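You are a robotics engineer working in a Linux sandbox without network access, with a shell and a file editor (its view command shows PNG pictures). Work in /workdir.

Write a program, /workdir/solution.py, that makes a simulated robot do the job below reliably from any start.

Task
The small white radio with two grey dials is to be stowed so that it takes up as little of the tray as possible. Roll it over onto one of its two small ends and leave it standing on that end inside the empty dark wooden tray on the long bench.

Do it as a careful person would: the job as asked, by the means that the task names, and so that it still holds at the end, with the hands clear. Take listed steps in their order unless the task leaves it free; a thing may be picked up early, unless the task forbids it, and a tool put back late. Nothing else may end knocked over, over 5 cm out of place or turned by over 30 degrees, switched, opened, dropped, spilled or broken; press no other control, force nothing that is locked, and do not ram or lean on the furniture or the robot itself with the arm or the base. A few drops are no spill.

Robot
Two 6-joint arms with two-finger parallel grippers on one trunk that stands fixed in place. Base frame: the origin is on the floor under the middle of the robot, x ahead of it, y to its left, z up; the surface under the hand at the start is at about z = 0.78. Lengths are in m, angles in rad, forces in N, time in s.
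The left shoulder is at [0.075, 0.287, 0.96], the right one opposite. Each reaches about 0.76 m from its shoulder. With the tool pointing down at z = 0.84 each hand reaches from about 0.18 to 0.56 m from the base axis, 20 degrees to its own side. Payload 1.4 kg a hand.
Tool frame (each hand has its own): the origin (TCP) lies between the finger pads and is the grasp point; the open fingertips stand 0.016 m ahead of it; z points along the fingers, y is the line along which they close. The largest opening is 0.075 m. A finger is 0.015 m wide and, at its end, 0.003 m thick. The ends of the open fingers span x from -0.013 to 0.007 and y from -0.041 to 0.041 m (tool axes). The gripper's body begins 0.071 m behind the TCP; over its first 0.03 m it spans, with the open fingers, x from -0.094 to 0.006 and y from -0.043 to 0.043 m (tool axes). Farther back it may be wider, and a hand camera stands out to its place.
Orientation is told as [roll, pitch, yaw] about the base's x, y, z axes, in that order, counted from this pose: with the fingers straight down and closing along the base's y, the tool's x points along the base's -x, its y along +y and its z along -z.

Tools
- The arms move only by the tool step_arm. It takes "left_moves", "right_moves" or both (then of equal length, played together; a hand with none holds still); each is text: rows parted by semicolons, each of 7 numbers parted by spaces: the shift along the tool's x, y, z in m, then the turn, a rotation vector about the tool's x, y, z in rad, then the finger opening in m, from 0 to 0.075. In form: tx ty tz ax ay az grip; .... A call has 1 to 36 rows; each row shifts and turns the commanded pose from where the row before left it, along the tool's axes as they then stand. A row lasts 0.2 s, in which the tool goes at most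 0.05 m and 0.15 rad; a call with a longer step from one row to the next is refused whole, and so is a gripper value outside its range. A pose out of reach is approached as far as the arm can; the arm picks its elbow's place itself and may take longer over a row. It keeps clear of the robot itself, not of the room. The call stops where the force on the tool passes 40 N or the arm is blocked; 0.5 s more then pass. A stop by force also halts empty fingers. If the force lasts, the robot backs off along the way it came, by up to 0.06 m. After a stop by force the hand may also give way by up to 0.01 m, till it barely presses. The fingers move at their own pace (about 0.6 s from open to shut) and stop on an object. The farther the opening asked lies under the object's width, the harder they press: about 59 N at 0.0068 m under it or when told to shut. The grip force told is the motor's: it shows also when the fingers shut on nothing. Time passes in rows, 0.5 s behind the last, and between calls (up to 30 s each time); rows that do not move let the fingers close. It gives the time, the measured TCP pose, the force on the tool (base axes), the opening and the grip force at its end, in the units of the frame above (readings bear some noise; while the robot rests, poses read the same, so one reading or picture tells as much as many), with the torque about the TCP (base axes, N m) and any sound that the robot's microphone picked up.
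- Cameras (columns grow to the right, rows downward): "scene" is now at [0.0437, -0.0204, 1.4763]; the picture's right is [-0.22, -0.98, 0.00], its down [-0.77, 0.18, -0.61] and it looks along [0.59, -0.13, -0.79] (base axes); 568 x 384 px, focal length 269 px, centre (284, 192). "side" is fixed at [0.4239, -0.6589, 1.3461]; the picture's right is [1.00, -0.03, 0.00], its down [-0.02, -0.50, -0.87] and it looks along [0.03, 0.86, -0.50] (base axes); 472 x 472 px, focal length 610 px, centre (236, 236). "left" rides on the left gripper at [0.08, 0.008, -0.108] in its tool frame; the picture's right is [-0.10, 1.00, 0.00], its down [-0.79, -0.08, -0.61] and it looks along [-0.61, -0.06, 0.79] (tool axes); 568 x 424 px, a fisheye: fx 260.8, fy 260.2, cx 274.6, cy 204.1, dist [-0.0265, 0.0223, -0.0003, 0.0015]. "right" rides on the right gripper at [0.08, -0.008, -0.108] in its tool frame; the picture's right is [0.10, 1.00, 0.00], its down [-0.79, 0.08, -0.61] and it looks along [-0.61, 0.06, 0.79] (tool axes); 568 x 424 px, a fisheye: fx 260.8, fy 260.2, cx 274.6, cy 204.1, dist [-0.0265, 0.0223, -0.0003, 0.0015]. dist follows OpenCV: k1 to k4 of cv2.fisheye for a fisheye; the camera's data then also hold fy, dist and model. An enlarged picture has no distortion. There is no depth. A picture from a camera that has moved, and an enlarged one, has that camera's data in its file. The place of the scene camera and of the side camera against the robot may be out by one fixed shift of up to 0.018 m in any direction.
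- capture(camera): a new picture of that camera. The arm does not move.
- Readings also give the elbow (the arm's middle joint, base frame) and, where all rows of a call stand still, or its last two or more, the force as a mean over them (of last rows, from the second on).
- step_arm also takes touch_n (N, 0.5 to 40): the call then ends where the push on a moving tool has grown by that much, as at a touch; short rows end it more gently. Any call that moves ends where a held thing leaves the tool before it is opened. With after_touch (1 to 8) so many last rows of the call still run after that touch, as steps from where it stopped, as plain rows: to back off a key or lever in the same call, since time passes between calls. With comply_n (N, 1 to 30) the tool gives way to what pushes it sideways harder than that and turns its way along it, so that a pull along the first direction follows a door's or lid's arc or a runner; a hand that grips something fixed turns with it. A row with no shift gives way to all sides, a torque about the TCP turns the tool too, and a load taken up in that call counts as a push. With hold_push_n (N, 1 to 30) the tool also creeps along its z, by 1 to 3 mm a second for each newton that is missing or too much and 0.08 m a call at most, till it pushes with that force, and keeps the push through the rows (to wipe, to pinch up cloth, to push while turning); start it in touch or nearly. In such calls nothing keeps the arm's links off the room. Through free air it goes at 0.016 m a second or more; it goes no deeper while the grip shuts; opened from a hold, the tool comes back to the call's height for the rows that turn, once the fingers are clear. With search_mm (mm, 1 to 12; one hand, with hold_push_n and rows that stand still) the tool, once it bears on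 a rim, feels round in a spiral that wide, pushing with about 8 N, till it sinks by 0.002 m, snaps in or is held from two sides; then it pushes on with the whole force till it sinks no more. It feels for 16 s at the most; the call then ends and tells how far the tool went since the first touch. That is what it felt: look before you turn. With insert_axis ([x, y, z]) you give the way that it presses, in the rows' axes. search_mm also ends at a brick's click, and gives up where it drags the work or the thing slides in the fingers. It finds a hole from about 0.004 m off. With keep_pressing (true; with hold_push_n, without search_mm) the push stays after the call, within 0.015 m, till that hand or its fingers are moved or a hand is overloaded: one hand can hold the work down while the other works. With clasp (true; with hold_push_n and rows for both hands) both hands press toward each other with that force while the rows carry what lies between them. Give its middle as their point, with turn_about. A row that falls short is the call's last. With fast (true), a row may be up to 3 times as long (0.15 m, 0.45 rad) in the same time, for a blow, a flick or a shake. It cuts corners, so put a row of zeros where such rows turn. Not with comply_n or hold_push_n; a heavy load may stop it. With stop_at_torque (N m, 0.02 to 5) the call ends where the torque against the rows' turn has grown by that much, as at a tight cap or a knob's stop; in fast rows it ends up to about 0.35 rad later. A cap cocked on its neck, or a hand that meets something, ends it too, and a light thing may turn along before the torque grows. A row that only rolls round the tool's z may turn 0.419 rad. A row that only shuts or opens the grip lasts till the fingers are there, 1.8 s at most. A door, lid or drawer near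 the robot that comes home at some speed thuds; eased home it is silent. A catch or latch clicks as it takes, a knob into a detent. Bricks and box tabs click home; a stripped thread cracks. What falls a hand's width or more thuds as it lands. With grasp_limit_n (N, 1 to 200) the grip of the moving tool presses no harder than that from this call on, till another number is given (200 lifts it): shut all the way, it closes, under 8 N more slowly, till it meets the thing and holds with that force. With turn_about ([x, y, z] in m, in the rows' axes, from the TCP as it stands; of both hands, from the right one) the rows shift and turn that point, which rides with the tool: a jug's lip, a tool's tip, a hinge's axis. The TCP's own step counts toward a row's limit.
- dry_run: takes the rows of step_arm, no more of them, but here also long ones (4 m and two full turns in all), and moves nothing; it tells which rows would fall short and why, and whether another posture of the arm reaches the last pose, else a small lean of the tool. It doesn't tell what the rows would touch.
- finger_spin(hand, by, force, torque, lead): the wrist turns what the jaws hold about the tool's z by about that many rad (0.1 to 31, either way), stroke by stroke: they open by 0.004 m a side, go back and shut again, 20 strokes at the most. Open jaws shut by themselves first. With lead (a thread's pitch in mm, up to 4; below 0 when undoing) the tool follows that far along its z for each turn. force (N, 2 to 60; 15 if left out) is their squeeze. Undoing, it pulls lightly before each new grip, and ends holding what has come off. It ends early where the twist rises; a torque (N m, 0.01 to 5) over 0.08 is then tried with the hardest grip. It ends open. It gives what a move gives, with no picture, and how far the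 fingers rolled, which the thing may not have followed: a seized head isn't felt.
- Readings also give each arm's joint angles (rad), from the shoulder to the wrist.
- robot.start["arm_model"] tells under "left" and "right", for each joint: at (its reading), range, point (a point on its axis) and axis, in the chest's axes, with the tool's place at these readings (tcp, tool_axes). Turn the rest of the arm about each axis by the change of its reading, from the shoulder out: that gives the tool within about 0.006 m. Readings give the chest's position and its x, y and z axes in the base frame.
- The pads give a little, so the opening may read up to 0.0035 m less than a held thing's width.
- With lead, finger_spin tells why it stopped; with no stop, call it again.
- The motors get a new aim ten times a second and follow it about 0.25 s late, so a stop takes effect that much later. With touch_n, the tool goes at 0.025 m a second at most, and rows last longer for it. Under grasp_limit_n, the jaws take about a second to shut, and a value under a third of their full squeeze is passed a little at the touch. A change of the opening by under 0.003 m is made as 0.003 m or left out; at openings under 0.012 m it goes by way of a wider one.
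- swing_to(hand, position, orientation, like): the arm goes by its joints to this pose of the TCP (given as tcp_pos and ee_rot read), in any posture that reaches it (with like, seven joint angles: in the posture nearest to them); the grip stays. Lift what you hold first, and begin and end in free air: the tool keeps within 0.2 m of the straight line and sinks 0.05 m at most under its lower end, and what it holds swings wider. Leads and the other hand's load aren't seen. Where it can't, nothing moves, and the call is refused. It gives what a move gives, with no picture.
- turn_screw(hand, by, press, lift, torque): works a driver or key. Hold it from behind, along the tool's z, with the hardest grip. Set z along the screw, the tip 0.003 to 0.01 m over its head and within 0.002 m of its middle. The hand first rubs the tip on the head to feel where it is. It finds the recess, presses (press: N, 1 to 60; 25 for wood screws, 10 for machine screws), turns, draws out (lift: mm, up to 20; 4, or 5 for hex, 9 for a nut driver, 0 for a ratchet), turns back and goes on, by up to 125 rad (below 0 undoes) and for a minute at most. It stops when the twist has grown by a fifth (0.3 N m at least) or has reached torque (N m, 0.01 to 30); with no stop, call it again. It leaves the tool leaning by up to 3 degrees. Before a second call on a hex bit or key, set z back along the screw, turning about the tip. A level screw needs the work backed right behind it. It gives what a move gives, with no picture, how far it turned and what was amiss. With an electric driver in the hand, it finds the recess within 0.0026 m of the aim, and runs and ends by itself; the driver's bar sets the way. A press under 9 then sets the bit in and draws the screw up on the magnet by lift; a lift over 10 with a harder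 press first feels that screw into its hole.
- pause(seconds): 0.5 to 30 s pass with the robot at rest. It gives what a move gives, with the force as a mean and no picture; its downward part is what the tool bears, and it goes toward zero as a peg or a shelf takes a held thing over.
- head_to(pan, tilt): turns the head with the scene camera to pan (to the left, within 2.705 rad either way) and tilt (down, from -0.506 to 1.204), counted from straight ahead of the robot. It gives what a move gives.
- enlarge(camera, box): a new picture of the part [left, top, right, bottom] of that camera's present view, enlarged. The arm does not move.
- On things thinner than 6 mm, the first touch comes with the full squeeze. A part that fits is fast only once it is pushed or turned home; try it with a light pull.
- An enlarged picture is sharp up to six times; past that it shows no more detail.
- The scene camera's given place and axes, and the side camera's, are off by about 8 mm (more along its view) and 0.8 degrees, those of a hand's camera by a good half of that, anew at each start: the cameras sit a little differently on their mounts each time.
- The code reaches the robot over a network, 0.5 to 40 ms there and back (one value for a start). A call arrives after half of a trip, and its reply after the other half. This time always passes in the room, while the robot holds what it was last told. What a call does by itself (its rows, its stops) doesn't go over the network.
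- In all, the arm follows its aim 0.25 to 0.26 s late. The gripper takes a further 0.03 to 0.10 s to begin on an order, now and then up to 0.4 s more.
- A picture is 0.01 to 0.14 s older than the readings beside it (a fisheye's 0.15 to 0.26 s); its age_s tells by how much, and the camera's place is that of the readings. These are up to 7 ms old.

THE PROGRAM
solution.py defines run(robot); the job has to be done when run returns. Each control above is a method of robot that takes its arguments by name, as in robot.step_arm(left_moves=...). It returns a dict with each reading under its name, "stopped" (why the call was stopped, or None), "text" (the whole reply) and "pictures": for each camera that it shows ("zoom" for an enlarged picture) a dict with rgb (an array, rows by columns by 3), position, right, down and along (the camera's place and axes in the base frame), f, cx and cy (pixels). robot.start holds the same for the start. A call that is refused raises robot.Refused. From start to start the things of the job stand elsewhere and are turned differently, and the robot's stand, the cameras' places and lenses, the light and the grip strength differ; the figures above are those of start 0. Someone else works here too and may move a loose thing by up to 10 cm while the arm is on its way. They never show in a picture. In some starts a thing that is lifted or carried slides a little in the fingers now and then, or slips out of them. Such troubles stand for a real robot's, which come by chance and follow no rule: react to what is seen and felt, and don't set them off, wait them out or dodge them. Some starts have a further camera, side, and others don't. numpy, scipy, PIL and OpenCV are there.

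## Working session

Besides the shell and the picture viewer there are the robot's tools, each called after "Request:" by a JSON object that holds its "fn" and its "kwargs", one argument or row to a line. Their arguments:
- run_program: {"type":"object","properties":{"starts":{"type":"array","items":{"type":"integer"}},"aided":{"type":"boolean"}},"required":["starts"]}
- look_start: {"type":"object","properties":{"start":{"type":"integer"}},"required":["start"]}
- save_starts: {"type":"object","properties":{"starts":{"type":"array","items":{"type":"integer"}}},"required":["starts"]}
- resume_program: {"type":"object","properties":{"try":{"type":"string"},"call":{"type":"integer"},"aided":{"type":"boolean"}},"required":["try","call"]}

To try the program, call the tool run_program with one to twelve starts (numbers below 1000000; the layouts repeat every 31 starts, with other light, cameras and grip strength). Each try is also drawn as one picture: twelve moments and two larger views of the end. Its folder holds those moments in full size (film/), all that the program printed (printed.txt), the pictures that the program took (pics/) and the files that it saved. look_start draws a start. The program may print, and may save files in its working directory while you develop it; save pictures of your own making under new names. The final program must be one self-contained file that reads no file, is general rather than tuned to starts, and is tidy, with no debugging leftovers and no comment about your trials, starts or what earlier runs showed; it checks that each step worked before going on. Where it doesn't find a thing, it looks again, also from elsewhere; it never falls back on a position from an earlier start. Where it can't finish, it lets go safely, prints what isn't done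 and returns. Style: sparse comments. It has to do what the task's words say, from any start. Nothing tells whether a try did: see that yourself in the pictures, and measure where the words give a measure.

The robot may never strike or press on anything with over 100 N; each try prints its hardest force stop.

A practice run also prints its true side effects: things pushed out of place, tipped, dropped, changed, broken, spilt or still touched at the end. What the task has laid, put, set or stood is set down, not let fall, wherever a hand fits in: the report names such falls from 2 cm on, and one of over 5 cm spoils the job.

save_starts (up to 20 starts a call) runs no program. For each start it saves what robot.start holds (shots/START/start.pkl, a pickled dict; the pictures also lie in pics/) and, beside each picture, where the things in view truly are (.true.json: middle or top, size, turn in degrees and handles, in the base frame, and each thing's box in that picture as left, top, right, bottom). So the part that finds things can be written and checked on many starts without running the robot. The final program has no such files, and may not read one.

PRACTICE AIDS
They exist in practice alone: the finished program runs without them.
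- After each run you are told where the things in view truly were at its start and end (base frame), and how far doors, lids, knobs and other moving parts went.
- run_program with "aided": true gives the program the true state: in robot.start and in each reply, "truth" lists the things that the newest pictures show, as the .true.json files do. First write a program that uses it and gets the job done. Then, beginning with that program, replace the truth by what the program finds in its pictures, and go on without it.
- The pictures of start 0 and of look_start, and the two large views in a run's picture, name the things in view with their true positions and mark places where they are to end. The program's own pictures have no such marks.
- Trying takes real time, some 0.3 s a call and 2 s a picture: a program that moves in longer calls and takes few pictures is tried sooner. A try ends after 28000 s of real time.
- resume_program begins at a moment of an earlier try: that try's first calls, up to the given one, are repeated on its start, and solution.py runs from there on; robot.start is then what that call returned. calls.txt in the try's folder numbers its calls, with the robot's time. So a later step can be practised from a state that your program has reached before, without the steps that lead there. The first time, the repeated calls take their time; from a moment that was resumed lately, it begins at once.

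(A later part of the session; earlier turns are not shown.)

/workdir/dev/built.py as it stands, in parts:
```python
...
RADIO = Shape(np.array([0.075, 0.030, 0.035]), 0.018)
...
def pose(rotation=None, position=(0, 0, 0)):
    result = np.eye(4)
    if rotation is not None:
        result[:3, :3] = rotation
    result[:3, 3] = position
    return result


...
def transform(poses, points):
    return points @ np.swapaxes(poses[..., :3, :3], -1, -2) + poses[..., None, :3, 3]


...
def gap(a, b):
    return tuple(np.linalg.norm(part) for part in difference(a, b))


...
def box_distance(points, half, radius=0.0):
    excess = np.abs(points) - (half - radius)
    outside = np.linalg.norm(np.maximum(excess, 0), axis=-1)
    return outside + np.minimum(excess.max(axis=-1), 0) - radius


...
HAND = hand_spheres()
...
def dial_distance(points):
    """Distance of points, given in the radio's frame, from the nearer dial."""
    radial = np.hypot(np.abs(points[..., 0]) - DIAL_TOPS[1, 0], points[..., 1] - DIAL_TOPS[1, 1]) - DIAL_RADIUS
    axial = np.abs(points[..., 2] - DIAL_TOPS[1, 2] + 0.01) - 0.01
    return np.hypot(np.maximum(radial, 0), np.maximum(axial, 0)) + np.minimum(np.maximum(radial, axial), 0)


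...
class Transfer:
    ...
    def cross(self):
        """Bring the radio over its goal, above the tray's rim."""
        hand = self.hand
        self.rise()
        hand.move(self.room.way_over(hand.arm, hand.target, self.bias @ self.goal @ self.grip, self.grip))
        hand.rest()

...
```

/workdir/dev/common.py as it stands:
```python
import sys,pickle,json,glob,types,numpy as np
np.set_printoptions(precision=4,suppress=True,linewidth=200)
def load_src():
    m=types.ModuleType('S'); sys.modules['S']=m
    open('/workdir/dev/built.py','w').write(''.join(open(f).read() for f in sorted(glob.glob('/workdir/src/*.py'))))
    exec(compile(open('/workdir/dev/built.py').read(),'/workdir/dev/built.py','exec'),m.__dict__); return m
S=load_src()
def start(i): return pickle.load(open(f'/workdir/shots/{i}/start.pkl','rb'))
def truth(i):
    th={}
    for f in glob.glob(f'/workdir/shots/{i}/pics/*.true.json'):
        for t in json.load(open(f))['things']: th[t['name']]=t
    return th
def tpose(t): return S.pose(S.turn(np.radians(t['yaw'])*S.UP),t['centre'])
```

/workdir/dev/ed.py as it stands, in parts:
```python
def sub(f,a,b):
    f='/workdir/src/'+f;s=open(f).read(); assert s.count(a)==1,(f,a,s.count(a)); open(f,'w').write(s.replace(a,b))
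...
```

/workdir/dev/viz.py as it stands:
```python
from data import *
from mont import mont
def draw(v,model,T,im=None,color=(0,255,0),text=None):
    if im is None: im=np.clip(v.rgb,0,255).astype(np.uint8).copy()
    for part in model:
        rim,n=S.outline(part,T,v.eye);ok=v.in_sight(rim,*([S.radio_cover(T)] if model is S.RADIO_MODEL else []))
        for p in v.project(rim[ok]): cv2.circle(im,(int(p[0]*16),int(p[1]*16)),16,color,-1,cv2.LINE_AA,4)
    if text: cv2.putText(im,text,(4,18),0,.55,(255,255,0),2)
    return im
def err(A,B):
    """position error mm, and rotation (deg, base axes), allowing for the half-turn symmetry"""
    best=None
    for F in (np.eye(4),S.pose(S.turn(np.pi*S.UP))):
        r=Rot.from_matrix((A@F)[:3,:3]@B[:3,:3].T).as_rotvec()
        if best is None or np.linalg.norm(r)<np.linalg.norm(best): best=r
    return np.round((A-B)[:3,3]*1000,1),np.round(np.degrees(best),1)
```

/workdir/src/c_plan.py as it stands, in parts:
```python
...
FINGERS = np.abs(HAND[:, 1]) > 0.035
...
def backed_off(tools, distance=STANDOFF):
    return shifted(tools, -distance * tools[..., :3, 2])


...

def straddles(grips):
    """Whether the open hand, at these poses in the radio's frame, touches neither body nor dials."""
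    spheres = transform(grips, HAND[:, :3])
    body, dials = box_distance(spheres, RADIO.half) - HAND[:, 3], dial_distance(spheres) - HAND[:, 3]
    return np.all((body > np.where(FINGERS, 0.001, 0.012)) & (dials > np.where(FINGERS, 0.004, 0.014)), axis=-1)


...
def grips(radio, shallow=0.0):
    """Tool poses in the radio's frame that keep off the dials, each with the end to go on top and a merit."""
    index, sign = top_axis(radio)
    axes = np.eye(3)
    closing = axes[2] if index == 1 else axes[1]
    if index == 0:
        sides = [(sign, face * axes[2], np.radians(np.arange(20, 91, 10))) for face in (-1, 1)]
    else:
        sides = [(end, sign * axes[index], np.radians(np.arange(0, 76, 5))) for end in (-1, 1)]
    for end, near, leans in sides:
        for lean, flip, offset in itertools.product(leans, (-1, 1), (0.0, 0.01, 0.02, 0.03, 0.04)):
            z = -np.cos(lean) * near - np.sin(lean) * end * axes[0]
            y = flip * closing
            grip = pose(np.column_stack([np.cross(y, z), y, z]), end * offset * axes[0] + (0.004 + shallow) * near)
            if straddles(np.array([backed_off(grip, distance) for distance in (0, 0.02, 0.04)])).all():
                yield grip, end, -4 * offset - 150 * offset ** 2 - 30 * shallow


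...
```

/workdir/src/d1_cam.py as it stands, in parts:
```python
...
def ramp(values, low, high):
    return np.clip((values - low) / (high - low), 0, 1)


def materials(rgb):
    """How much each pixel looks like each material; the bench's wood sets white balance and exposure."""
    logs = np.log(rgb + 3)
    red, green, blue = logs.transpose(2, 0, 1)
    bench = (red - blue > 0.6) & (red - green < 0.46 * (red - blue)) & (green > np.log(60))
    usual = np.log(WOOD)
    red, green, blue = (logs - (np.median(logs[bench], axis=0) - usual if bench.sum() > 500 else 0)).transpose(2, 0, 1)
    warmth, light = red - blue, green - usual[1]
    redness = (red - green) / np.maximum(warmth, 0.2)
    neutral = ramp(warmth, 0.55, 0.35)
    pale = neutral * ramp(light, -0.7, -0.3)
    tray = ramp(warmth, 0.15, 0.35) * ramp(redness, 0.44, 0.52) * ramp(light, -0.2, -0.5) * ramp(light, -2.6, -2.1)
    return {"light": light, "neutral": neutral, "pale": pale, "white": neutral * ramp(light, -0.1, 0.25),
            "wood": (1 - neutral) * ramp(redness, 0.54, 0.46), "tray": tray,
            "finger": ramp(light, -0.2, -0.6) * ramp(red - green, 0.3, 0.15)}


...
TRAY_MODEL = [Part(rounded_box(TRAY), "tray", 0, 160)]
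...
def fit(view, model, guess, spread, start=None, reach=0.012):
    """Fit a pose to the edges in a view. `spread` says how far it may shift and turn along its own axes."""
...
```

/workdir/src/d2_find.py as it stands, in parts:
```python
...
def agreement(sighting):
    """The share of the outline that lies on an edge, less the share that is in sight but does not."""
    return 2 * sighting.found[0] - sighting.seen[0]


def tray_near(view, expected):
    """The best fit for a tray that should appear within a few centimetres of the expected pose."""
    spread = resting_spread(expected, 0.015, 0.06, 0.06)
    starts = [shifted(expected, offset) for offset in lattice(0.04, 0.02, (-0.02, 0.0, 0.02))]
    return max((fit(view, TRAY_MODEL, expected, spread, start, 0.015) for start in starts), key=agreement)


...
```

```bash
cd /workdir && sed -n 900,1310p solution.py
```

```text
    def settle(self):
        """Take out what friction leaves between the reading and the target."""
        for _ in range(2):
            distance, twist = gap(self.tool, self.target)
            if distance < 0.003 and twist < 0.02:
                break
            error = self.arm.inverse(self.target)[0] - self.arm.inverse(self.tool)[0]
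            self.move(self.target[None], trim=np.clip(self.trim + 0.8 * error, -0.04, 0.04))

    def fingers(self, opening):
        self.opening = opening
        self._send([self.aim] * 3)

    def reach_out(self, room, target):
        drawn_in = self.arm.retracted(self.arm.heading(target))
        self.move(np.concatenate([self.arm.path(self.target, drawn_in), room.route(self.arm, drawn_in, target)]))
        self.rest()

    def park(self, room=None, turned_out=ASIDE):
        """Draw the hand in, then swing it to the side, out of the scene camera's way."""
        heading = np.copysign(turned_out, self.arm.base[1])
        drawn_in, aside = self.arm.retracted(self.arm.heading(self.target)), self.arm.retracted(heading)
        if gap(self.target, aside)[0] > 0.02:
            inward = room.route(self.arm, self.target, drawn_in) if room else self.arm.path(self.target, drawn_in)
            self.move(np.concatenate([inward, self.arm.path(drawn_in, aside)]))
        if not self.aim_known:
            self.read(self.robot.swing_to(hand=self.side, position=aside[:3, 3].tolist(),
                                          orientation=[0, 0, heading]))
            self.aim, self.aim_known = aside, True

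    def look(self, *covers):
        """The hand camera's view, in which the fingers and the given things hide what is behind them."""
        tool, width = self.tool, self.width
        picture = self.robot.capture(camera=self.side)["pictures"][self.side]
        return View(picture, lambda points: hand_distance(local(tool, points), width), *covers,
                    correction=-self.camera_slip * tool[:3, 1])


# ---------------------------------------------------------------- surveying

HEAD_POSES = [(0.0, 0.98), (-0.5, 0.9), (0.5, 0.9), (0.0, 1.2), (0.0, 0.7)]


def enlarged(robot, camera, view, centre, size):
    half = view.focal[0] * size / np.linalg.norm(centre - view.eye) * np.array([1.4, 1.0])
    half = np.minimum(half, view.size / 2 - 1)
    middle = np.clip(view.project(centre), half, view.size - half)
    box = [int(value) for value in (*(middle - half), *(middle + half))]
    return View(robot.enlarge(camera=camera, box=box)["pictures"]["zoom"], *view.covers, correction=view.correction)


def find_tray(view, enough=0.6):
    fits = [refine_tray(view, guess) for _, guess in tray_candidates(view)[:3]]
    best = max(fits, key=lambda sighting: sighting.found[0], default=None)
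    return best.pose if best and best.found[0] > enough else None


def find_radio(robot, camera, view):
    """The first sure sighting among the white patches, or else the best of the fair ones."""
    fits = []
    for _, guess in radio_candidates(view)[:3]:
        close_up = enlarged(robot, camera, view, guess[:3, 3], 0.14)
        for finder, handicap in ((flat_radio, 0.0), (leaning_radio, 0.1)):
            sighting = finder(close_up, guess[:3, 3])
            fits.append((conviction(sighting) - handicap, sighting.pose))
            if fits[-1][0] > 0.95:
                return sighting.pose
    score, radio = max(fits, key=lambda entry: entry[0], default=(0, None))
    return radio if score > 0.72 else None


def on_bench(tray):
    return levelled(pose(tray[:3, :3], [*tray[:2, 3], BENCH + TRAY.half[2]]))


def clutter_map(view, tray, radio):
    """A function that tells for low points whether something other than tray or radio lies under them."""
    bare = view.maps["wood"].copy()
    for model, thing in ((TRAY_MODEL, tray), (RADIO_MODEL, radio)):
        for part in model:
            rim, normals = outline(part, thing, view.eye)
            cv2.fillConvexPoly(bare, view.project(rim + 0.015 * normals).astype(np.int32), 1.0)
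    bare = cv2.blur(bare, (5, 5))

    def clutter(points):
        feet = points * [1, 1, 0] + BENCH * UP
        return (1 - view.sample(bare, view.project(feet))) * ramp(points[..., 2] - BENCH, 0.1, 0.05)

    return clutter


def viewpoints(robot, hands):
    """Camera names and pictures: from the head, then with the arms farther aside, then from the hands."""
    for turned_out in (ASIDE, 1.0):
        for hand in hands.values():
            hand.park(turned_out=turned_out)
        for pan, tilt in HEAD_POSES:
            robot.head_to(pan=pan, tilt=tilt)
            yield "scene", robot.capture(camera="scene")["pictures"]["scene"]
    for hand in hands.values():
        hand.park(turned_out=0.0)
        yield hand.side, robot.capture(camera=hand.side)["pictures"][hand.side]
        hand.park()


def survey(robot, hands):
    """Find tray and radio, from one viewpoint after another."""
    tray, correction = None, np.zeros(3)
    for camera, picture in viewpoints(robot, hands):
        seen = find_tray(View(picture))
        if seen is not None:
            # The tray stands on the bench, which shows by how much the camera's height is out.
            tray = on_bench(seen)
            correction = (tray - seen)[:3, 3]
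        if tray is None:
            continue
        view = View(picture, tray_cover(tray), correction=correction)
        radio = find_radio(robot, camera, view)
        if radio is None:
            continue
        room = Room(tray, radio, clutter_map(view, tray, radio))
        resting = levelled(radio)
        drop = underside(resting) - room.floor(resting[:3, 3])
        if abs(drop) < 0.02 and gap(resting, radio)[1] < 0.08:
            room.radio = shifted(resting, -drop * UP)
        return room
    raise Setback("the tray is not to be seen" if tray is None else "the radio is not to be seen")


def stands_in(tray, radio, slant=0.0):
    """Whether the radio is upright on one end, on the tray's floor and within its walls."""
    relative = np.linalg.inv(tray) @ radio
    return (abs(relative[2, 0]) > np.cos(slant + 0.1)
            and abs(underside(relative) + TRAY.half[2] - TRAY_FLOOR) < 0.005
            and inside_tray(tray, transform(radio, RADIO_CORNERS)).min() > -0.008)


# ---------------------------------------------------------------- handling

TRANSFERS = 10


class Transfer:
    """Takes the radio and sets it down as planned.

    The arm's readings are off by an amount that depends on its posture: `bias` leads from the room's frame
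    to the frame of the readings, as last seen by the cameras."""

    def __init__(self, hand, room, plan):
        self.hand, self.room = hand, room
        self.grip, self.goal = plan.grip, plan.goal
        self.bias = np.eye(4)

    @property
    def held(self):
        return self.hand.tool @ np.linalg.inv(self.grip)

    @property
    def span(self):
        return 2 * RADIO.half @ np.abs(self.grip[:3, 1])

    def carry_out(self):
        self.approach()
        self.grasp()
        bias, grasp = self.bias, self.room.radio @ self.grip
        try:
            self.lift()
            if inside_tray(self.room.tray, self.goal[:3, 3]) > 0:
                self.stand_in_tray()
            else:
                self.lay_down()
        except Setback:
            if self.hand.holding and not attempt(self.put_back, bias, grasp):
                self.let_down()
            raise
        self.room.radio = self.goal

    def approach(self):
        hand, grasp = self.hand, self.room.radio @ self.grip
        hand.reach_out(self.room, hand.arm.eased(shifted(backed_off(hand.arm.eased(grasp)), 0.04 * UP)))
        self.sight_radio(0.045)
        self.advance(self.way_in(grasp, STANDOFF, 0.02))
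        if OPEN - self.span < 0.01:
            self.hook_in(grasp)
        else:
            self.advance(self.way_in(grasp, 0.055, 0.015))
        self.advance(self.way_in(grasp, 0.0, 0.01))

    def way_in(self, grasp, short_by, stride):
        """A path along the fingers, to that far short of the grasp."""
        arm = self.hand.arm
        end = backed_off(arm.eased(self.bias @ grasp, margin=0.04), short_by)
        return centred(straight(self.hand.target, arm.eased(end, margin=0.04), stride), self.bias @ self.room.radio)

    def advance(self, path):
        hand = self.hand
        hand.move(path)
        if gap(hand.tool, hand.target)[0] < 0.025:
            hand.settle()
        if gap(hand.tool, hand.target)[0] > 0.012:
            raise Setback("something is in the hand's way")
        self.sight_radio(0.015)

    def hook_in(self, grasp):
        hand = self.hand
        above, *rest = max((hooking(grasp, self.room.radio, side) for side in (-1, 1)),
                           key=lambda tools: self.room.ease(hand.arm, tools).min())
        self.advance(straight(hand.target, hand.arm.eased(self.bias @ above, margin=0.04)))
        for tool in rest:
            hand.go(hand.arm.eased(self.bias @ tool, margin=0.0), 0.005)
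        if (hand.tool - hand.target)[2, 3] > 0.008:
            raise Setback("a finger has landed on the radio")

    def sight_radio(self, tolerance):
        """Update the bias from the radio on the bench, unless it has been moved."""
        radio = self.room.radio
        expected = self.bias @ radio
        view = self.hand.look(tray_cover(self.bias @ self.room.tray))
        if view.in_sight(outline(RADIO_MODEL[0], expected, view.eye)[0]).mean() < 0.3:
            return
        sighting = radio_near(view, radio, expected, tolerance)
        if sighting.found[0] < 0.37 * sighting.seen[0] or gap(expected, sighting.pose)[0] > tolerance:
            raise Setback("the radio is no longer where it was")
        self.bias = sighting.pose @ np.linalg.inv(radio)

    def grasp(self):
        hand = self.hand
        self.grip = squared(np.linalg.inv(self.bias @ self.room.radio) @ hand.tool)
        hand.fingers(0.0)
        if abs(hand.width - self.span) > 0.006:
            raise Setback("the fingers did not close on the radio's sides")

    def lift(self):
        hand = self.hand
        hand.go(shifted(hand.target, 0.006 * UP), 0.002, load=RADIO_WEIGHT)
        self.rise()
        hand.settle()
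        if not self.sight_grip(hand.look()) or box_distance(self.grip[:3, 3], RADIO.half) > -0.003:
            raise Setback("the radio has slid to the fingertips")
        self.bias = np.eye(4)

    def rise(self):
        hand = self.hand
        hand.go(raised(hand.arm, hand.target, self.grip), 0.015, load=RADIO_WEIGHT)

    def sight_grip(self, view):
        """Update the grip from where the radio now sits between the fingers. Tells whether it was seen there."""
        if not self.hand.holding:
            raise Setback("the radio has slipped out of the fingers")
        tool = self.hand.tool
        closing = np.abs(self.grip[:3, 1]) > 0.7
        steady, slid = ([*np.where(closing, 0.004, 0.02), *np.where(closing, swing, 0.02)] for swing in (0.03, 0.08))
        sighting = fit(view, RADIO_MODEL, self.held, steady)
        if sighting.found[0] < 0.8 * sighting.seen[0]:
            swings = [pose(turn([0, swing, 0])) for swing in np.arange(-0.8, 0.9, 0.1)]
            slides = lattice(0.052, 0.004) @ tool[:3, [0, 2, 1]].T
            for _, start in search(view, RADIO_MODEL, tool @ swings @ np.linalg.inv(self.grip), slides, 0.003)[:4]:
                other = fit(view, RADIO_MODEL, start, slid)
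                sighting = other if other.found[0] > sighting.found[0] + 0.1 else sighting
        if sighting.found[0] > 0.35:
            self.grip = np.linalg.inv(sighting.pose) @ tool
        return sighting.found[0] > 0.35

    def cross(self):
        """Bring the radio over its goal, above the tray's rim."""
        hand = self.hand
        self.rise()
        hand.move(self.room.way_over(hand.arm, hand.target, self.bias @ self.goal @ self.grip, self.grip))
        hand.rest()

    def roll(self, tool):
        hand = self.hand
        way = self.room.way_round(hand.arm, np.linalg.inv(self.bias) @ hand.target, tool, self.grip)
        hand.move(hand.arm.eased(self.bias @ way, margin=0.0))
        hand.rest()

    def sight_tray(self):
        """Look at grip and tray and update the bias; the head camera helps where the tray is not as expected."""
        hand, room = self.hand, self.room
        view = hand.look()
        self.sight_grip(view)
        view.covers.append(radio_cover(self.held, 0.003))
        sighting = tray_near(view, self.bias @ room.tray)
        if sighting.found[0] < max(0.15, 0.8 * sighting.seen[0]):
            tray = find_tray(View(hand.robot.capture(camera="scene")["pictures"]["scene"]), enough=0.35)
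            other = sighting if tray is None else tray_near(view, self.bias @ on_bench(tray))
            if agreement(other) > agreement(sighting) + 0.05:
                room.tray, sighting = on_bench(tray), other
            if sighting.found[0] < max(0.1, 0.6 * sighting.seen[0]):
                if tray is None or gap(tray, room.tray)[0] > 0.025:
                    raise Setback("the tray is not to be seen under the hand")
                return
        self.bias = sighting.pose @ np.linalg.inv(room.tray)

    def reachable(self, goals):
        return self.hand.arm.inverse(self.bias @ goals @ self.grip)[1] > 0

    def goal_holds(self):
        return (place_ease(self.hand.arm, self.room, self.goal, self.grip) > 0 and self.reachable(self.goal)
                and inside_tray(self.room.tray, transform(self.goal, RADIO_CORNERS)).min() > 0.015)

    def choose_goal(self):
        """Suit the goal to tray and grip as last seen. Let go at a slight slant, the radio rights itself."""
        hand, room = self.hand, self.room
        upright, merits = standing_goals(room, np.sign(self.goal[2, 0]))
        options = []
        for slant in (0.0, 0.08, 0.16):
            goals = slanted(upright, self.grip, slant)
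            within = self.reachable(goals)
            options.append(best_goal(hand.side, hand.arm, room, self.grip, goals[within], merits[within], 0.75))
        if not any(options):
            raise Setback("the radio cannot be stood in the tray with this grip")
        self.goal = max(filter(None, options), key=lambda plan: min(plan.ease, AMPLE)).goal

    def stand_in_tray(self):
        self.choose_goal()
        self.cross()
        self.sight_tray()
        for _ in range(5):
            self.choose_goal()
            self.roll(shifted(self.goal @ self.grip, HOVER * UP))
            self.sight_tray()
            if not self.goal_holds():
                continue
            self.touch_down()
            self.sight_tray()
            if stands_in(self.bias @ self.room.tray, self.held, slant=gap(levelled(self.goal), self.goal)[1]):
                return
        raise Setback("the radio would not come to stand upright in the tray")

    def lay_down(self):
        self.cross()
        self.roll(raised(self.hand.arm, self.goal @ self.grip, self.grip))
        self.sight_grip(self.hand.look())
        self.touch_down()

    def touch_down(self):
        """Lower the radio to its goal and let the surface take its weight."""
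        hand, radio = self.hand, np.linalg.inv(self.grip)
        tool = self.bias @ self.goal @ self.grip
        hand.go(hand.arm.eased(shifted(tool, 0.7 * HOVER * UP), margin=0.0), 0.01)
        hand.settle()
        hand.go(hand.arm.eased(tool, margin=0.0), 0.005)
        hand.move(np.array([hand.target] * 5), load=0.0)
        for _ in range(2):
            hand.go(shifted(hand.target, (underside(hand.tool @ radio) - underside(hand.target @ radio)) * UP), 0.004)

    def put_back(self, bias, grasp):
        """Lay the radio down where it was taken from, as flat as the present grip allows."""
        lying = self.room.radio
        goals = np.array([lying, *straight(lying, grasp @ np.linalg.inv(self.grip), stride=0.1)])
        goals = shifted(goals, (underside(lying) - underside(goals))[:, None] * UP)
        self.goal = goals[np.argmax(np.minimum(self.room.ease(self.hand.arm, goals @ self.grip), 0))]
        self.bias = bias
        self.lay_down()

    def let_down(self):
        """Lower the radio on the spot, so that it does not fall when the fingers open."""
        hand = self.hand
        if hand.holding:
            hand.go_toward(shifted(hand.target, (self.room.floor(self.held[:3, 3]) - underside(self.held)) * UP), 0.004)

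    def withdraw(self):
        hand = self.hand
        radio = hand.target @ np.linalg.inv(self.grip)
        away = radio @ way_out(self.grip, radio[2, :3])[-1] if hand.holding else backed_off(hand.target)
        hand.load = 0.0
        hand.fingers(OPEN)
        hand.go_toward(away, 0.01)
        hand.go_toward(shifted(backed_off(hand.target, 0.015), 0.03 * UP))
        hand.park(self.room)


def attempt(step, *arguments):
    """Tells whether the step worked."""
    try:
        step(*arguments)
    except Setback as setback:
        print(f"Setback: {setback}.")
        return False
    return True


def run(robot):
    hands = {side: Hand(robot, side) for side in ("left", "right")}
    arms = {side: hand.arm for side, hand in hands.items()}
    failed_grasps, set_down = [], True
    try:
        for transfers_left in range(TRANSFERS, -1, -1):
            standing = False
            room = survey(robot, hands)
            standing = stands_in(room.tray, room.radio)
            if standing and set_down:
                print("Done: the radio stands on its end inside the tray.")
                return
            if not transfers_left:
                raise Setback("too many attempts have failed")
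            plan = choose_plan(arms, room, failed_grasps)
            grasp, transfer = room.radio @ plan.grip, Transfer(hands[plan.side], room, plan)
            set_down = attempt(transfer.carry_out)
            if not set_down:
                failed_grasps.append(grasp)
            if not attempt(transfer.withdraw):
                attempt(transfer.withdraw)
    except (Setback, robot.Refused) as reason:
        state = "stands in the tray but was not set down by hand" if standing else "was not seen standing in the tray"
        print(f"Not done: the radio {state}, because {reason}.")
```

```bash
cd /workdir && ls dev && cat dev/ed.py && cat dev/logwrap.py && cat dev/t44.py && cat dev/t53.py && ls runs
```

```text
acc.py
aided1.py
built.py
col.py
common.py
data.py
drops.py
ed.py
faketray.py
force.py
g.py
gripset.pkl
kin0.py
lint.py
logwrap.py
m.png
m2.png
m3.png
m4.png
m5.png
mkreplay.py
mkset.py
mont.py
mont_a.png
mont_b.png
mont_c.png
mont_d.png
o1.txt
o2.txt
rep.py
sag.py
showlog.py
sight.txt
sightref.pkl
sightset.pkl
t1.py
t10.py
t11.py
t12.py
t13.py
t14.py
t15.py
t16.py
t2.py
t20.py
t21.py
t22.py
t23.py
t24.py
t25.py
t26.py
t27.py
t28.py
t29.py
t3.py
t30.py
t31.py
t32.py
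t33.py
t34.py
t35.py
t36.py
t37.py
t38.py
t39.py
t4.py
t40.py
t41.pkl
t41.py
t42.py
t43.py
t44.py
t45.py
t46.py
t47.pkl
t47.py
t48.py
t49.py
t5.py
t50.py
t51.py
t52.pkl
t52.py
t53.py
t6.py
t7.py
t8.py
t9.py
tnone.py
tplan.py
trayset.pkl
troute.py
tsight.py
viz.py
def sub(f,a,b):
    f='/workdir/src/'+f;s=open(f).read(); assert s.count(a)==1,(f,a,s.count(a)); open(f,'w').write(s.replace(a,b))
def between(f,a,b,new):
    f='/workdir/src/'+f;s=open(f).read(); i=s.index(a); j=s.index(b,i); open(f,'w').write(s[:i]+new+s[j:])


# ---- development wrapper
import pickle as _pickle, traceback as _tb
class _Log:
    def __init__(self, robot):
        self._r = robot; self.start = robot.start; self.Refused = robot.Refused; self.log = []; self.n = 0; self.last = robot.start
    def __getattr__(self, name):
        f = getattr(self._r, name)
        def call(**kw):
            r = f(**kw); self.n += 1
            e = {k: v for k, v in r.items() if k != 'pictures'}
            e['pictures'] = {c: {a: b for a, b in p.items() if a != 'rgb'} for c, p in r.get('pictures', {}).items()}
            self.log.append((self.n, name, kw, e)); self.last = r
            return r
        return call
    def mark(self, tag, **kw): self.log.append((self.n, 'mark', tag, kw))
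def _wrap(cls, name):
    f = getattr(cls, name)
    def g(self, *a, **k):
        LOG.mark(name, side=self.hand.side, grip=self.grip, goal=self.goal, bias=self.bias, room_radio=self.room.radio, room_tray=self.room.tray, target=self.hand.target)
        try: return f(self, *a, **k)
        except Setback as e: LOG.mark('setback', why=str(e)); raise
        finally: LOG.mark('/' + name, grip=self.grip, goal=self.goal, bias=self.bias)
    setattr(cls, name, g)
for _n in [n for n in vars(Transfer) if not n.startswith('_') and n != 'carry_out' and callable(getattr(Transfer, n))]: _wrap(Transfer, _n)
_fit = fit
def fit(view, model, *a, **k):
    s = _fit(view, model, *a, **k)
    if view.fisheye is not None and model is not FINGER_MODEL: LOG.mark('fit', model='radio' if model is RADIO_MODEL else 'tray', sighting=tuple(s))
    return s
_choose = choose_plan
def choose_plan(*a):
    p = _choose(*a); LOG.mark('plan', ease=p.ease); return p
_survey = survey
def survey(*a):
    LOG.mark('survey'); r = _survey(*a); LOG.mark('/survey', room_radio=r.radio, room_tray=r.tray); return r
_run = run
def run(robot):
    global LOG
    LOG = _Log(robot)
    try: _run(LOG)
    finally:
        s = {k: v for k, v in robot.start.items() if k != 'pictures'}
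        s['pictures'] = {c: {a: b for a, b in p.items() if a != 'rgb'} for c, p in robot.start.get('pictures', {}).items()}
        _pickle.dump((s, LOG.log), open('log.pkl', 'wb'))
from sag import *
import glob
for d in sorted(glob.glob('/workdir/runs/*/log.pkl')):
    run=d.split('/')[-2]
    if int(run[:3])<23: continue
    s,L=load(run);prev={};tag=None;out=[]
    for n,name,kw,e in L:
        if name=='mark':
            if kw in('approach','grasp','lift','cross','roll','touch_down','withdraw','survey','put_back'): tag=kw
            continue
        for t in e.get('truth',[]) or []:
            if 'dial' in t.get('name',''):
                if run=='034_start37216' and not prev: print(t)
                v=[x for k,x in t.items() if k in('turned_to','value','angle','turn','at','now')]
                v=v[0] if v else None
                if t['name'] in prev and v is not None and abs(v-prev[t['name']])>.05: out.append((n,tag,t['name'][14:20],v))
                prev[t['name']]=v
    if out: print(run,out)
import pickle,numpy as np
A=pickle.load(open('t52.pkl','rb'))
rules={'agree':lambda r:2*r[:,3]-r[:,2]}
for w in (1,2,3,4,6):
    rules[f'agree-{w}d']=lambda r,w=w:2*r[:,3]-r[:,2]-w*r[:,4]
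    rules[f'agree-{w}g']=lambda r,w=w:2*r[:,3]-r[:,2]-w*r[:,5]
for w in (1,2,3):
    rules[f'3f-2s-{w}g']=lambda r,w=w:3*r[:,3]-2*r[:,2]-w*r[:,5]
    rules[f'agree-{w}g-rot']=lambda r,w=w:2*r[:,3]-r[:,2]-w*r[:,5]-.5*r[:,6]
for k in('dark7','dark7w'):
    for name,f in rules.items():
        B=np.array([o[k][np.argmax(f(o[k]))] for _,_,o in A]);acc=(B[:,3]>.6*B[:,2])&(B[:,3]>.1)
        print(k,name.ljust(14),'>10',(B[:,0]>.01).sum(),'>20',(B[:,0]>.02).sum(),'z>4',(B[:,1]>.004).sum(),'z>10',(B[:,1]>.01).sum(),'rej',(~acc).sum(),'mean %.2f'%(1000*B[:,0].mean()))
f=rules['agree-2g']
for run,n,o in A:
    r=o['dark7'];b=r[np.argmax(f(r))];g=r[np.argmin(r[:,0])]
    if b[0]>.012: print(run,n,np.round(b[:7],3),'best',np.round(g[:7],3))
003_start0
004_start0
005_start0
006_start1
006_start2
007_start0
007_start1
007_start2
007_start3
007_start4
007_start5
008_start6
008_start7
008_start8
009_start8
010_start8
011_start8
012_start6
013_start8
014_start10
014_start11
014_start6
014_start7
014_start8
014_start9
015_start12
015_start13
015_start14
015_start9
016_start15
016_start16
016_start17
016_start18
016_start19
016_start20
017_start21
017_start22
017_start23
017_start24
017_start25
017_start26
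017_start27
017_start28
017_start29
017_start30
018_start23
019_start23
020_start23
021_start16
022_start2
022_start21
022_start23
022_start3
023_start12
023_start26
023_start5
024_start0
024_start13
024_start17
024_start19
024_start24
024_start4
024_start7
024_start9
025_start0
026_start0
026_start4
027_start0
027_start11
027_start23
027_start28
027_start4
027_start8
028_start1
028_start10
028_start14
028_start18
028_start22
028_start6
029_start22
029_start23
030_start31
030_start32
030_start33
030_start34
030_start35
030_start36
030_start37
030_start38
030_start39
030_start40
030_start41
030_start42
031_start43
031_start44
031_start45
031_start46
031_start47
031_start48
031_start49
031_start50
031_start51
031_start52
031_start53
031_start54
032_start55
032_start56
032_start57
032_start58
032_start59
032_start60
032_start61
032_start62
032_start63
032_start64
032_start65
032_start66
033_start12408
033_start15509
033_start18610
033_start21711
033_start24812
033_start27913
033_start31014
033_start3105
033_start34115
033_start37216
033_start6206
033_start9307
034_start18610
034_start3105
034_start37216
```

```bash
cd /workdir && cat dev/rep.py && cat dev/t43.py && cat dev/tplan.py && ls -t dev | head -8
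```

```text
from sag import *
r3=lambda a:np.round(a,3).tolist()
def report(run,full=False):
    s,L=load(run);side=None;last=s;grip=None;print('==',run);R0=None
    for n,name,kw,e in L:
        if name!='mark':
            if 'left_tcp_pos' in e: last=e
            if e.get('stopped'): print('  ',n,'STOP',e['stopped'][:70],'width',e[side+'_gripper_width'])
            if name=='capture' and side and kw['camera']==side:
                R=true_radio(e);t=thing(e,'battery radio');T=toolof(last,side)
                if t and full: print('      ',n,'true radio',t['centre'],'tilt',t['tilt'],'foot',t['foot_top_z'][0],'in tool',r3(S.local(T,np.array(t['centre']))),'w',last[side+'_gripper_width'])
            if name=='capture' and kw['camera']=='scene':
                t=thing(e,'battery radio');tr=thing(e,'wooden desk tray')
                if t: print('  ',n,'true radio',t['centre'],'yaw',t['yaw'],'tilt',t['tilt'],'tray',tr and tr['centre'][:2])
            continue
        if kw=='/survey': print('  ',n,'survey radio',r3(e['room_radio'][:3,3]),'up',np.round(e['room_radio'][2,:3],2),'tray',r3(e['room_tray'][:2,3]))
        elif kw=='plan': ease=e['ease']
        elif kw=='approach':
            side=e['side'];g=e['grip'];G=e['room_radio']@g;P=e['goal']@g
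            print('  ',n,'plan',side,'lean',round(np.degrees(np.arccos(-G[2,2]))),'off',r3(g[0,3]),'ease',round(ease,2),'goal',r3(e['goal'][:3,3]),'cam up',P[2,0]>0)
        elif kw=='setback': print('  ',n,'SETBACK',e['why'][:60])
        elif kw=='fit' and full=='all': print('      ',n,'fit',e['model'],np.round(e['sighting'][1],2),np.round(e['sighting'][2],2),r3(e['sighting'][0][:3,3]))
        elif kw in('/sight_grip',) and full: print('      ',n,'grip',r3(np.linalg.inv(e['grip'])[:3,3]),'lean',round(np.degrees(np.arcsin(abs(e['grip'][0,2])))))
        elif kw in('/sight_tray','/sight_radio') and full: print('      ',n,kw,'bias rot',np.round(np.degrees(Rot.from_matrix(e['bias'][:3,:3]).as_rotvec()),1),'goal',r3(e['goal'][:3,3]))
        elif kw in('grasp','cross','roll','touch_down','put_back','withdraw') and full: print('    ',n,kw,'t',last['time_s'],'off',r3(S.gap(e['target'],toolof(last,side))))
if __name__=='__main__':
    for r in sys.argv[1:]:
        if r!='-f': report(r,'-f' in sys.argv)
from tplan import *
def case(a):
    i,k=a;rng=np.random.default_rng(i*100+k);s=start(i);t=truth(i);tray=tpose(t['wooden desk tray'])
    up=[(0,0,1),(0,1,0),(0,-1,0),(1,0,0)][k%4]
    for _ in range(1000):
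        R=S.pose(S.turn(rng.uniform(0,6.28)*S.UP)@S.turn_between(np.array(up,float),S.UP),tray[:3,3]+[*rng.uniform(-.12,.12,2),0])
        R=S.shifted(R,(S.BENCH+S.TRAY_FLOOR-S.underside(R))*S.UP)
        w=S.inside_tray(tray,S.transform(R,S.RADIO_CORNERS)).min()
        if w>0: break
    room=S.Room(tray,R,lambda p:np.zeros(p.shape[:-1]));t0=time.time()
    try: P=S.choose_plan(arms_of(s),room,[])
    except S.Setback: P=None
    return i,k,w,P,R,time.time()-t0
if __name__=='__main__':
    with Pool(2) as P: res=P.map(case,[(i,k) for i in range(31) for k in range(4)],1)
    for k in range(4):
        r=[x for x in res if x[1]%4==k];print(k,'none',sum(x[3] is None for x in r),'of',len(r),'low ease',sum(x[3] is not None and x[3].ease<.3 for x in r),'relay',sum(x[3] is not None and abs(x[3].goal[2,0])<.9 for x in r),'walls of none',[round(x[2]*1000) for x in r if x[3] is None])
from common import *
import time
from multiprocessing import Pool
def arms_of(s): return {k:S.Kinematics(s['arm_model'][k],np.array(s['chest position'])) for k in('left','right')}
yaw=lambda R:round(np.degrees(np.arctan2(R[1,0],R[0,0])))
def desc(P,radio):
    G=radio@P.grip;L=P.goal@P.grip
    return f"{P.side[0]} lean {np.degrees(np.arccos(-G[2,2])):3.0f} off {abs(P.grip[0,3]):.2f} ease {P.ease:.2f} score {P.score:.2f} "+(f"above {int(L[2,0]>0)}" if abs(P.goal[2,0])>.9 else f"RELAY to {np.round(P.goal[:2,3],2)} {yaw(P.goal)}")
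def case(a):
    i,k=a;rng=np.random.default_rng(i*100+k);s=start(i);t=truth(i);tray=tpose(t['wooden desk tray']);R=tpose(t['battery radio'])
    if k:
        for _ in range(100):
            d=rng.uniform(.04,.1);an=rng.uniform(0,6.28);R2=S.shifted(R,[d*np.cos(an),d*np.sin(an),0])
            if S.inside_tray(tray,S.transform(R2,S.RADIO_CORNERS)).max()<-.02 and R2[0,3]<.65: break
        R=R2
    room=S.Room(tray,R,lambda p:np.zeros(p.shape[:-1]));t0=time.time()
    try: P=S.choose_plan(arms_of(s),room,[])
    except S.Setback: P=None
    return i,k,R[:2,3],P,R,time.time()-t0
if __name__=='__main__':
    with Pool(2) as P: res=P.map(case,[(i,k) for i in range(31) for k in range(6)],1)
    for i,k,xy,p,R,t in res:
        d=desc(p,R) if p else 'NONE'
        if not p or p.ease<.5 or 'above 1' not in d: print(i,k,np.round(xy,2),yaw(R),d,round(t,1))
t53.py
built.py
t52.pkl
t52.py
trayset.pkl
t51.py
t50.py
t49.py
```

```bash
cd /workdir/dev && cat t45.py && cat t46.py && cat sag.py common.py && python t44.py 2>&1 | tail -20
```

```text
from sag import *
import glob
rows=[]
for d in sorted(glob.glob('/workdir/runs/*/log.pkl')):
    run=d.split('/')[-2]
    if int(run[:3])<18: continue
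    s,L=load(run);last=s;pend=None
    for n,name,kw,e in L:
        if name=='mark':
            if kw=='grasp': side=e['side'];plan=e['grip'];pend=last;tr=lasttruth
            if kw=='/grasp' and pend is not None:
                T=toolof(pend,side);g=e['grip']
                D0={t['name']:t for t in tr if 'dial' in t['name']};D1={t['name']:t for t in lasttruth if 'dial' in t['name']}
                if D0 and abs(np.round(g[1,1]))==1:
                    k=min(D0,key=lambda k:S.local(T,np.array(D0[k]['centre']))[2])
                    ch=max([abs(D1[k]['now']-D0[k]['now']) for k in D0 if k in D1],default=np.nan)
                    est=S.local(g,S.DIAL_TOPS);est=est[np.argmin(est[:,2])]
                    rows.append((S.local(T,np.array(D0[k]['centre']))[2],run,n,np.round(S.local(T,np.array(D0[k]['centre']))*1000),np.round(est*1000),round(np.degrees(np.arcsin(abs(plan[0,2])))),round(plan[0,3],3),ch))
                pend=None
            continue
        if 'left_tcp_pos' in e: last=e
        if e.get('truth'): lasttruth=e['truth']
print(len(rows))
for r in sorted(rows,key=lambda r:r[0])[:22]: print(*r[1:])
print([r[1:] for r in rows if r[-1]>.05])
from viz import *
from S import *
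import json
run='033_start18610';s,L=load('034_start18610')
def pic(n): 
    p=json.load(open(f'/workdir/runs/{run}/pics/{n}.json'));p['rgb']=cv2.imread(f'/workdir/runs/{run}/pics/{n}.png')[...,::-1].copy();return p
p0=pic('000_left');t0=toolof(s,'left');mount=np.linalg.inv(t0)@View(p0).pose
fg=fit(View(p0),FINGER_MODEL,t0,[0.005]*3+[1e-4]*3,reach=0.015);print('fingers',local(t0,fg.pose[:3,3]),fg.found);slip=local(t0,fg.pose[:3,3])[1]
tray=on_bench(find_tray(View(pic('006_scene'))));print(tray[:3,3])
grip=[e['grip'] for n,name,kw,e in L if name=='mark' and kw=='/sight_grip'][0];grip=[e['grip'] for n,name,kw,e in L if name=='mark' and kw=='/grasp'][0]
class H: holding=True
T=Transfer(H,None,Plan('left',grip,None,0,0));bias=np.eye(4);ims=[]
for n in ('028','033','038','047','052','061','065','075','079','088','092','102','157','161','165','173','177','186','189','198'):
    p=pic(n+'_left');tool=View(p).pose@np.linalg.inv(mount);H.tool=tool
    v=View(p,lambda q:hand_distance(local(tool,q),.06),correction=-slip*tool[:3,1])
    if n in('028','157'): bias=np.eye(4)
    ok=T.sight_grip(v);held=T.held
    if n in('028','157'): print(n,ok,np.round(np.linalg.inv(T.grip)[:3,3],3));continue
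    im=draw(v,RADIO_MODEL,held,None,(0,255,255))
    v.covers.append(radio_cover(held,.003));sg=tray_near(v,bias@tray);bias=sg.pose@np.linalg.inv(tray)
    rel=np.linalg.inv(sg.pose)@held
    print(n,ok,np.round(np.linalg.inv(T.grip)[:3,3],3),'seen/found',np.round(sg.seen,2),np.round(sg.found,2),'gap mm',round(1000*(underside(rel)+TRAY.half[2]-TRAY_FLOOR),1),'tilt',round(np.degrees(np.arccos(abs(rel[2,0]))),1),'read foot',round(underside(held),3),'bias',np.round(np.degrees(Rot.from_matrix(bias[:3,:3]).as_rotvec()),1),np.round(rel[:2,3],3))
    ims.append(draw(v,TRAY_MODEL,sg.pose,im,text=n))
mont(ims[1:7],'/workdir/pics/a.png',3)
from showlog import *
from scipy.spatial.transform import Rotation as Rot
def toolof(e,side): return S.pose(Rot.from_euler('xyz',e[side+'_ee_rot']).as_matrix()@S.TOOL_DOWN,e[side+'_tcp_pos'])
def true_radio(e):
    r=thing(e,'battery radio');a=thing(e,'battery radio volume dial');b=thing(e,'battery radio tuning dial')
    if r and r['tilt']==0: return tpose(r)
    if not r or not (a or b): return None
    z=-np.array((a or b)['axis']);z/=np.linalg.norm(z);c=np.array(r['centre'])
    if a and b: x=np.array(b['centre'])-a['centre']
    else:
        d=np.array((a or b)['centre'])-c; d-=z*(d@z); d/=np.linalg.norm(d); sg=-1 if a else 1
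        x=S.turn(z*sg*np.arctan2(.003,.033))@d*sg
    x-=z*(x@z);x/=np.linalg.norm(x)
    return S.pose(np.column_stack([x,np.cross(z,x),z]),c)
def torque(arm,q,p):
    M=arm._moves(q)
    return np.array([ (m[:3,:3]@a)@np.cross(p-S.transform(m,pt[None])[0],[0,0,-1.]) for m,a,pt in zip(M,arm.axes,arm.points)])
if __name__=='__main__':
  for run in sys.argv[2:]:
    s,L=load(run);side=sys.argv[1]
    arm=S.Kinematics(s['arm_model'][side],np.array(s['chest position']));aim=toolof(s,side)
    for n,name,kw,e in L:
        if name=='mark': print('---',kw); continue
        if name=='capture':
            R=true_radio(e)
            if R is not None: 
                G=np.linalg.inv(T)@R; print('    radio in tool',G[:3,3],G[:3,0],G[:3,1],'long',R[:3,0])
        if name=='step_arm' and side+'_moves' in kw:
            for row in kw[side+'_moves'].split(';'):
                v=np.array(row.split(),float);aim=aim@S.pose(S.turn(v[3:6]),v[:3])
            T=toolof(e,side);q=np.array(e[side+'_joint angles'])[arm.MOVING]
            print(n,np.round(q-arm.inverse(aim)[0],3),np.round(torque(arm,q,T[:3,3]+0.015*T[:3,2]),3),np.round(q-arm.inverse(T)[0],3))
            if e['stopped']: break
import sys,pickle,json,glob,types,numpy as np
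np.set_printoptions(precision=4,suppress=True,linewidth=200)
def load_src():
    m=types.ModuleType('S'); sys.modules['S']=m
    open('/workdir/dev/built.py','w').write(''.join(open(f).read() for f in sorted(glob.glob('/workdir/src/*.py'))))
    exec(compile(open('/workdir/dev/built.py').read(),'/workdir/dev/built.py','exec'),m.__dict__); return m
S=load_src()
def start(i): return pickle.load(open(f'/workdir/shots/{i}/start.pkl','rb'))
def truth(i):
    th={}
    for f in glob.glob(f'/workdir/shots/{i}/pics/*.true.json'):
        for t in json.load(open(f))['things']: th[t['name']]=t
    return th
def tpose(t): return S.pose(S.turn(np.radians(t['yaw'])*S.UP),t['centre'])
024_start13 [(109, 'approach', 'tuning', 0.6), (111, 'approach', 'tuning', 0.8)]
027_start0 [(17, 'grasp', 'volume', 0.5), (36, 'withdraw', 'volume', 0.0)]
029_start23 [(17, 'grasp', 'volume', 0.1), (36, 'approach', 'volume', -0.0)]
{'name': 'battery radio tuning dial', 'centre': [0.498, -0.154, 0.858], 'handles': [[0.498, -0.154, 0.859]], 'moves': 'turns', 'axis': [0.0, 0.0, -1.0], 'pivot': [0.498, -0.154, 0.85], 'now': -0.0, 'shut_open': [0.0, 270.0]}
034_start37216 [(15, 'grasp', 'tuning', 1.0), (21, 'cross', 'tuning', 1.1), (29, 'touch_down', 'tuning', 1.2), (34, 'withdraw', 'tuning', 1.0)]
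```

```bash
cd /workdir/dev && python t45.py 2>&1 | tail -26
```

```text
85
029_start23 17 [ 19.  -4. -63.] [  7.  -3. -56.] 30 0.0 0.1
027_start23 17 [ 19.  -5. -62.] [  6.  -3. -55.] 30 0.0 0.0
029_start23 40 [ 19.  -5. -62.] [  7.  -3. -55.] 30 0.0 0.0
022_start23 20 [ 19.  -5. -62.] [  7.  -3. -55.] 30 0.0 0.0
018_start23 142 [ 18.  -6. -62.] [  5.  -3. -55.] 30 0.0 0.0
031_start54 16 [ 17.  -5. -58.] [  6.  -3. -58.] 30 0.0 0.0
018_start23 269 [ 11.  -6. -58.] [ -1.  -3. -51.] 30 -0.01 0.0
018_start23 244 [ 10.  -4. -58.] [ -3.  -3. -50.] 30 -0.01 0.0
018_start23 166 [ 10.  -5. -58.] [ -3.  -3. -50.] 30 -0.01 0.1
018_start23 19 [ 10.  -5. -57.] [ -2.  -3. -50.] 30 -0.01 0.1
028_start1 15 [-17.   2. -56.] [-28.  -3. -53.] 50 -0.01 0.0
030_start32 30 [-23.  -0. -56.] [-27.  -3. -57.] 45 -0.02 0.0
028_start14 15 [-15.   2. -54.] [-24.   3. -49.] 45 0.02 0.0
030_start39 31 [-18.  -3. -54.] [-24.   3. -50.] 45 0.02 0.0
022_start2 19 [ 12.  -3. -54.] [  4.  -3. -57.] 30 0.0 0.0
034_start37216 15 [  2.   4. -53.] [  2.   3. -54.] 25 0.01 1.0
031_start47 15 [ 13.   3. -51.] [  2.   3. -53.] 25 0.01 0.0
024_start0 83 [ -6. -11. -51.] [-12.  -3. -51.] 25 -0.02 0.0
031_start45 15 [-22.   3. -50.] [-26.   3. -47.] 50 0.02 0.0
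027_start11 28 [  3.  -3. -50.] [  1.   3. -58.] 30 0.0 0.0
018_start23 66 [ -5.  -3. -50.] [-17.  -3. -43.] 25 -0.03 0.0
031_start46 16 [-14.  -5. -48.] [-29.   3. -42.] 50 0.02 0.0
[('018_start23', 19, array([ 10.,  -5., -57.]), array([ -2.,  -3., -50.]), 30, np.float64(-0.01), 0.1), ('018_start23', 166, array([ 10.,  -5., -58.]), array([ -3.,  -3., -50.]), 30, np.float64(-0.01), 0.1), ('027_start0', 17, array([-11.,  -6., -44.]), array([-15.,  -3., -57.]), 30, np.float64(-0.02), 0.5), ('029_start23', 17, array([ 19.,  -4., -63.]), array([  7.,  -3., -56.]), 30, np.float64(0.0), 0.1), ('034_start37216', 15, array([  2.,   4., -53.]), array([  2.,   3., -54.]), 25, np.float64(0.01), 1.0)]
```

```bash
cd /workdir && cp -r src src_v4 && cd dev && cat > t54.py <<'EOF'
from tplan import *
if __name__=='__main__':
    with Pool(2) as P: res=P.map(case,[(i,k) for i in range(31) for k in range(3)],1)
    ok=[r for r in res if r[3]]
    print('none',len(res)-len(ok),'relay',sum(abs(r[3].goal[2,0])<.9 for r in ok),'ease mean',np.mean([r[3].ease for r in ok]).round(3),'low',sum(r[3].ease<.5 for r in ok),'time',np.mean([r[5] for r in ok]).round(1))
    import collections
    print('off',sorted(collections.Counter(round(abs(r[3].grip[0,3]),3) for r in ok).items()))
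    print('height',sorted(collections.Counter(round(abs(r[3].grip[2,3]),3) for r in ok).items()))
    print('lean',sorted(collections.Counter(round(np.degrees(np.arcsin(abs(r[3].grip[0,2])))) for r in ok).items()))
    cl=[(S.dial_distance(S.transform(r[3].grip,S.HAND[:,:3]))-S.HAND[:,3])[~S.FINGERS].min() for r in ok]
    print('dial clearance',np.round(np.percentile(cl,[0,10,50,90])*1000,1))
EOF
python t54.py
```

```text
none 0 relay 3 ease mean 0.799 low 5 time 1.8
off [(np.float64(0.0), 10), (np.float64(0.01), 11), (np.float64(0.02), 57), (np.float64(0.03), 14), (np.float64(0.04), 1)]
height [(np.float64(0.004), 92), (np.float64(0.016), 1)]
lean [(20, 2), (25, 10), (30, 17), (35, 7), (40, 8), (45, 24), (50, 25)]
dial clearance [15.  15.2 21.6 28. ]
```

```bash
cd /workdir/dev && cat > e1.py <<'EOF'
from ed import *
sub('c_plan.py','''def straddles(grips):
    """Whether the open hand, at these poses in the radio's frame, touches neither body nor dials."""
    spheres = transform(grips, HAND[:, :3])
    body, dials = box_distance(spheres, RADIO.half) - HAND[:, 3], dial_distance(spheres) - HAND[:, 3]
    return np.all((body > np.where(FINGERS, 0.001, 0.012)) & (dials > np.where(FINGERS, 0.004, 0.014)), axis=-1)
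''','''def straddles(grips, dial_room=0.014):
    """Whether the open hand, at these poses in the radio's frame, touches neither body nor dials."""
    spheres = transform(grips, HAND[:, :3])
    body, dials = box_distance(spheres, RADIO.half) - HAND[:, 3], dial_distance(spheres) - HAND[:, 3]
    return np.all((body > np.where(FINGERS, 0.001, 0.012)) & (dials > np.where(FINGERS, 0.004, dial_room)), axis=-1)
''')
sub('c_plan.py','''            grip = pose(np.column_stack([np.cross(y, z), y, z]), end * offset * axes[0] + (0.004 + shallow) * near)
            if straddles(np.array([backed_off(grip, distance) for distance in (0, 0.02, 0.04)])).all():
                yield grip, end, -4 * offset - 150 * offset ** 2 - 30 * shallow
''','''            for height in shallow + np.array([0.004, 0.007, 0.010]):
                grip = pose(np.column_stack([np.cross(y, z), y, z]), end * offset * axes[0] + height * near)
                if straddles(np.array([backed_off(grip, distance) for distance in (0, 0.02, 0.04)]), 0.02).all():
                    yield grip, end, -4 * offset - 150 * offset ** 2 - 10 * height - 20 * shallow
                    break
''')
sub('d1_cam.py','''    tray = ramp(warmth, 0.15, 0.35) * ramp(redness, 0.44, 0.52) * ramp(light, -0.2, -0.5) * ramp(light, -2.6, -2.1)
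''','''    brown = ramp(warmth, 0.15, 0.35) * np.maximum(ramp(redness, 0.44, 0.52), ramp(light, -0.7, -1.0))
    tray = brown * ramp(light, -0.2, -0.5) * ramp(light, -2.6, -2.1)
''')
sub('d2_find.py','''    return max((fit(view, TRAY_MODEL, expected, spread, start, 0.015) for start in starts), key=agreement)
''','''    fits = [fit(view, TRAY_MODEL, expected, spread, start, 0.015) for start in starts]
    return max(fits, key=lambda sighting: agreement(sighting) - 3 * gap(expected, sighting.pose)[0])
''')
EOF
python e1.py && python t54.py && python t43.py
```

```text
none 0 relay 3 ease mean 0.855 low 4 time 1.9
off [(np.float64(0.0), 5), (np.float64(0.01), 21), (np.float64(0.02), 49), (np.float64(0.03), 17), (np.float64(0.04), 1)]
height [(np.float64(0.004), 43), (np.float64(0.007), 29), (np.float64(0.01), 21)]
lean [(20, 1), (25, 11), (30, 25), (35, 5), (40, 18), (45, 15), (50, 18)]
dial clearance [20.2 20.9 21.4 27.8]
0 none 1 of 31 low ease 1 relay 1 walls of none [3]
1 none 1 of 31 low ease 2 relay 3 walls of none [0]
2 none 2 of 31 low ease 1 relay 2 walls of none [8, 6]
3 none 0 of 31 low ease 0 relay 0 walls of none []
```

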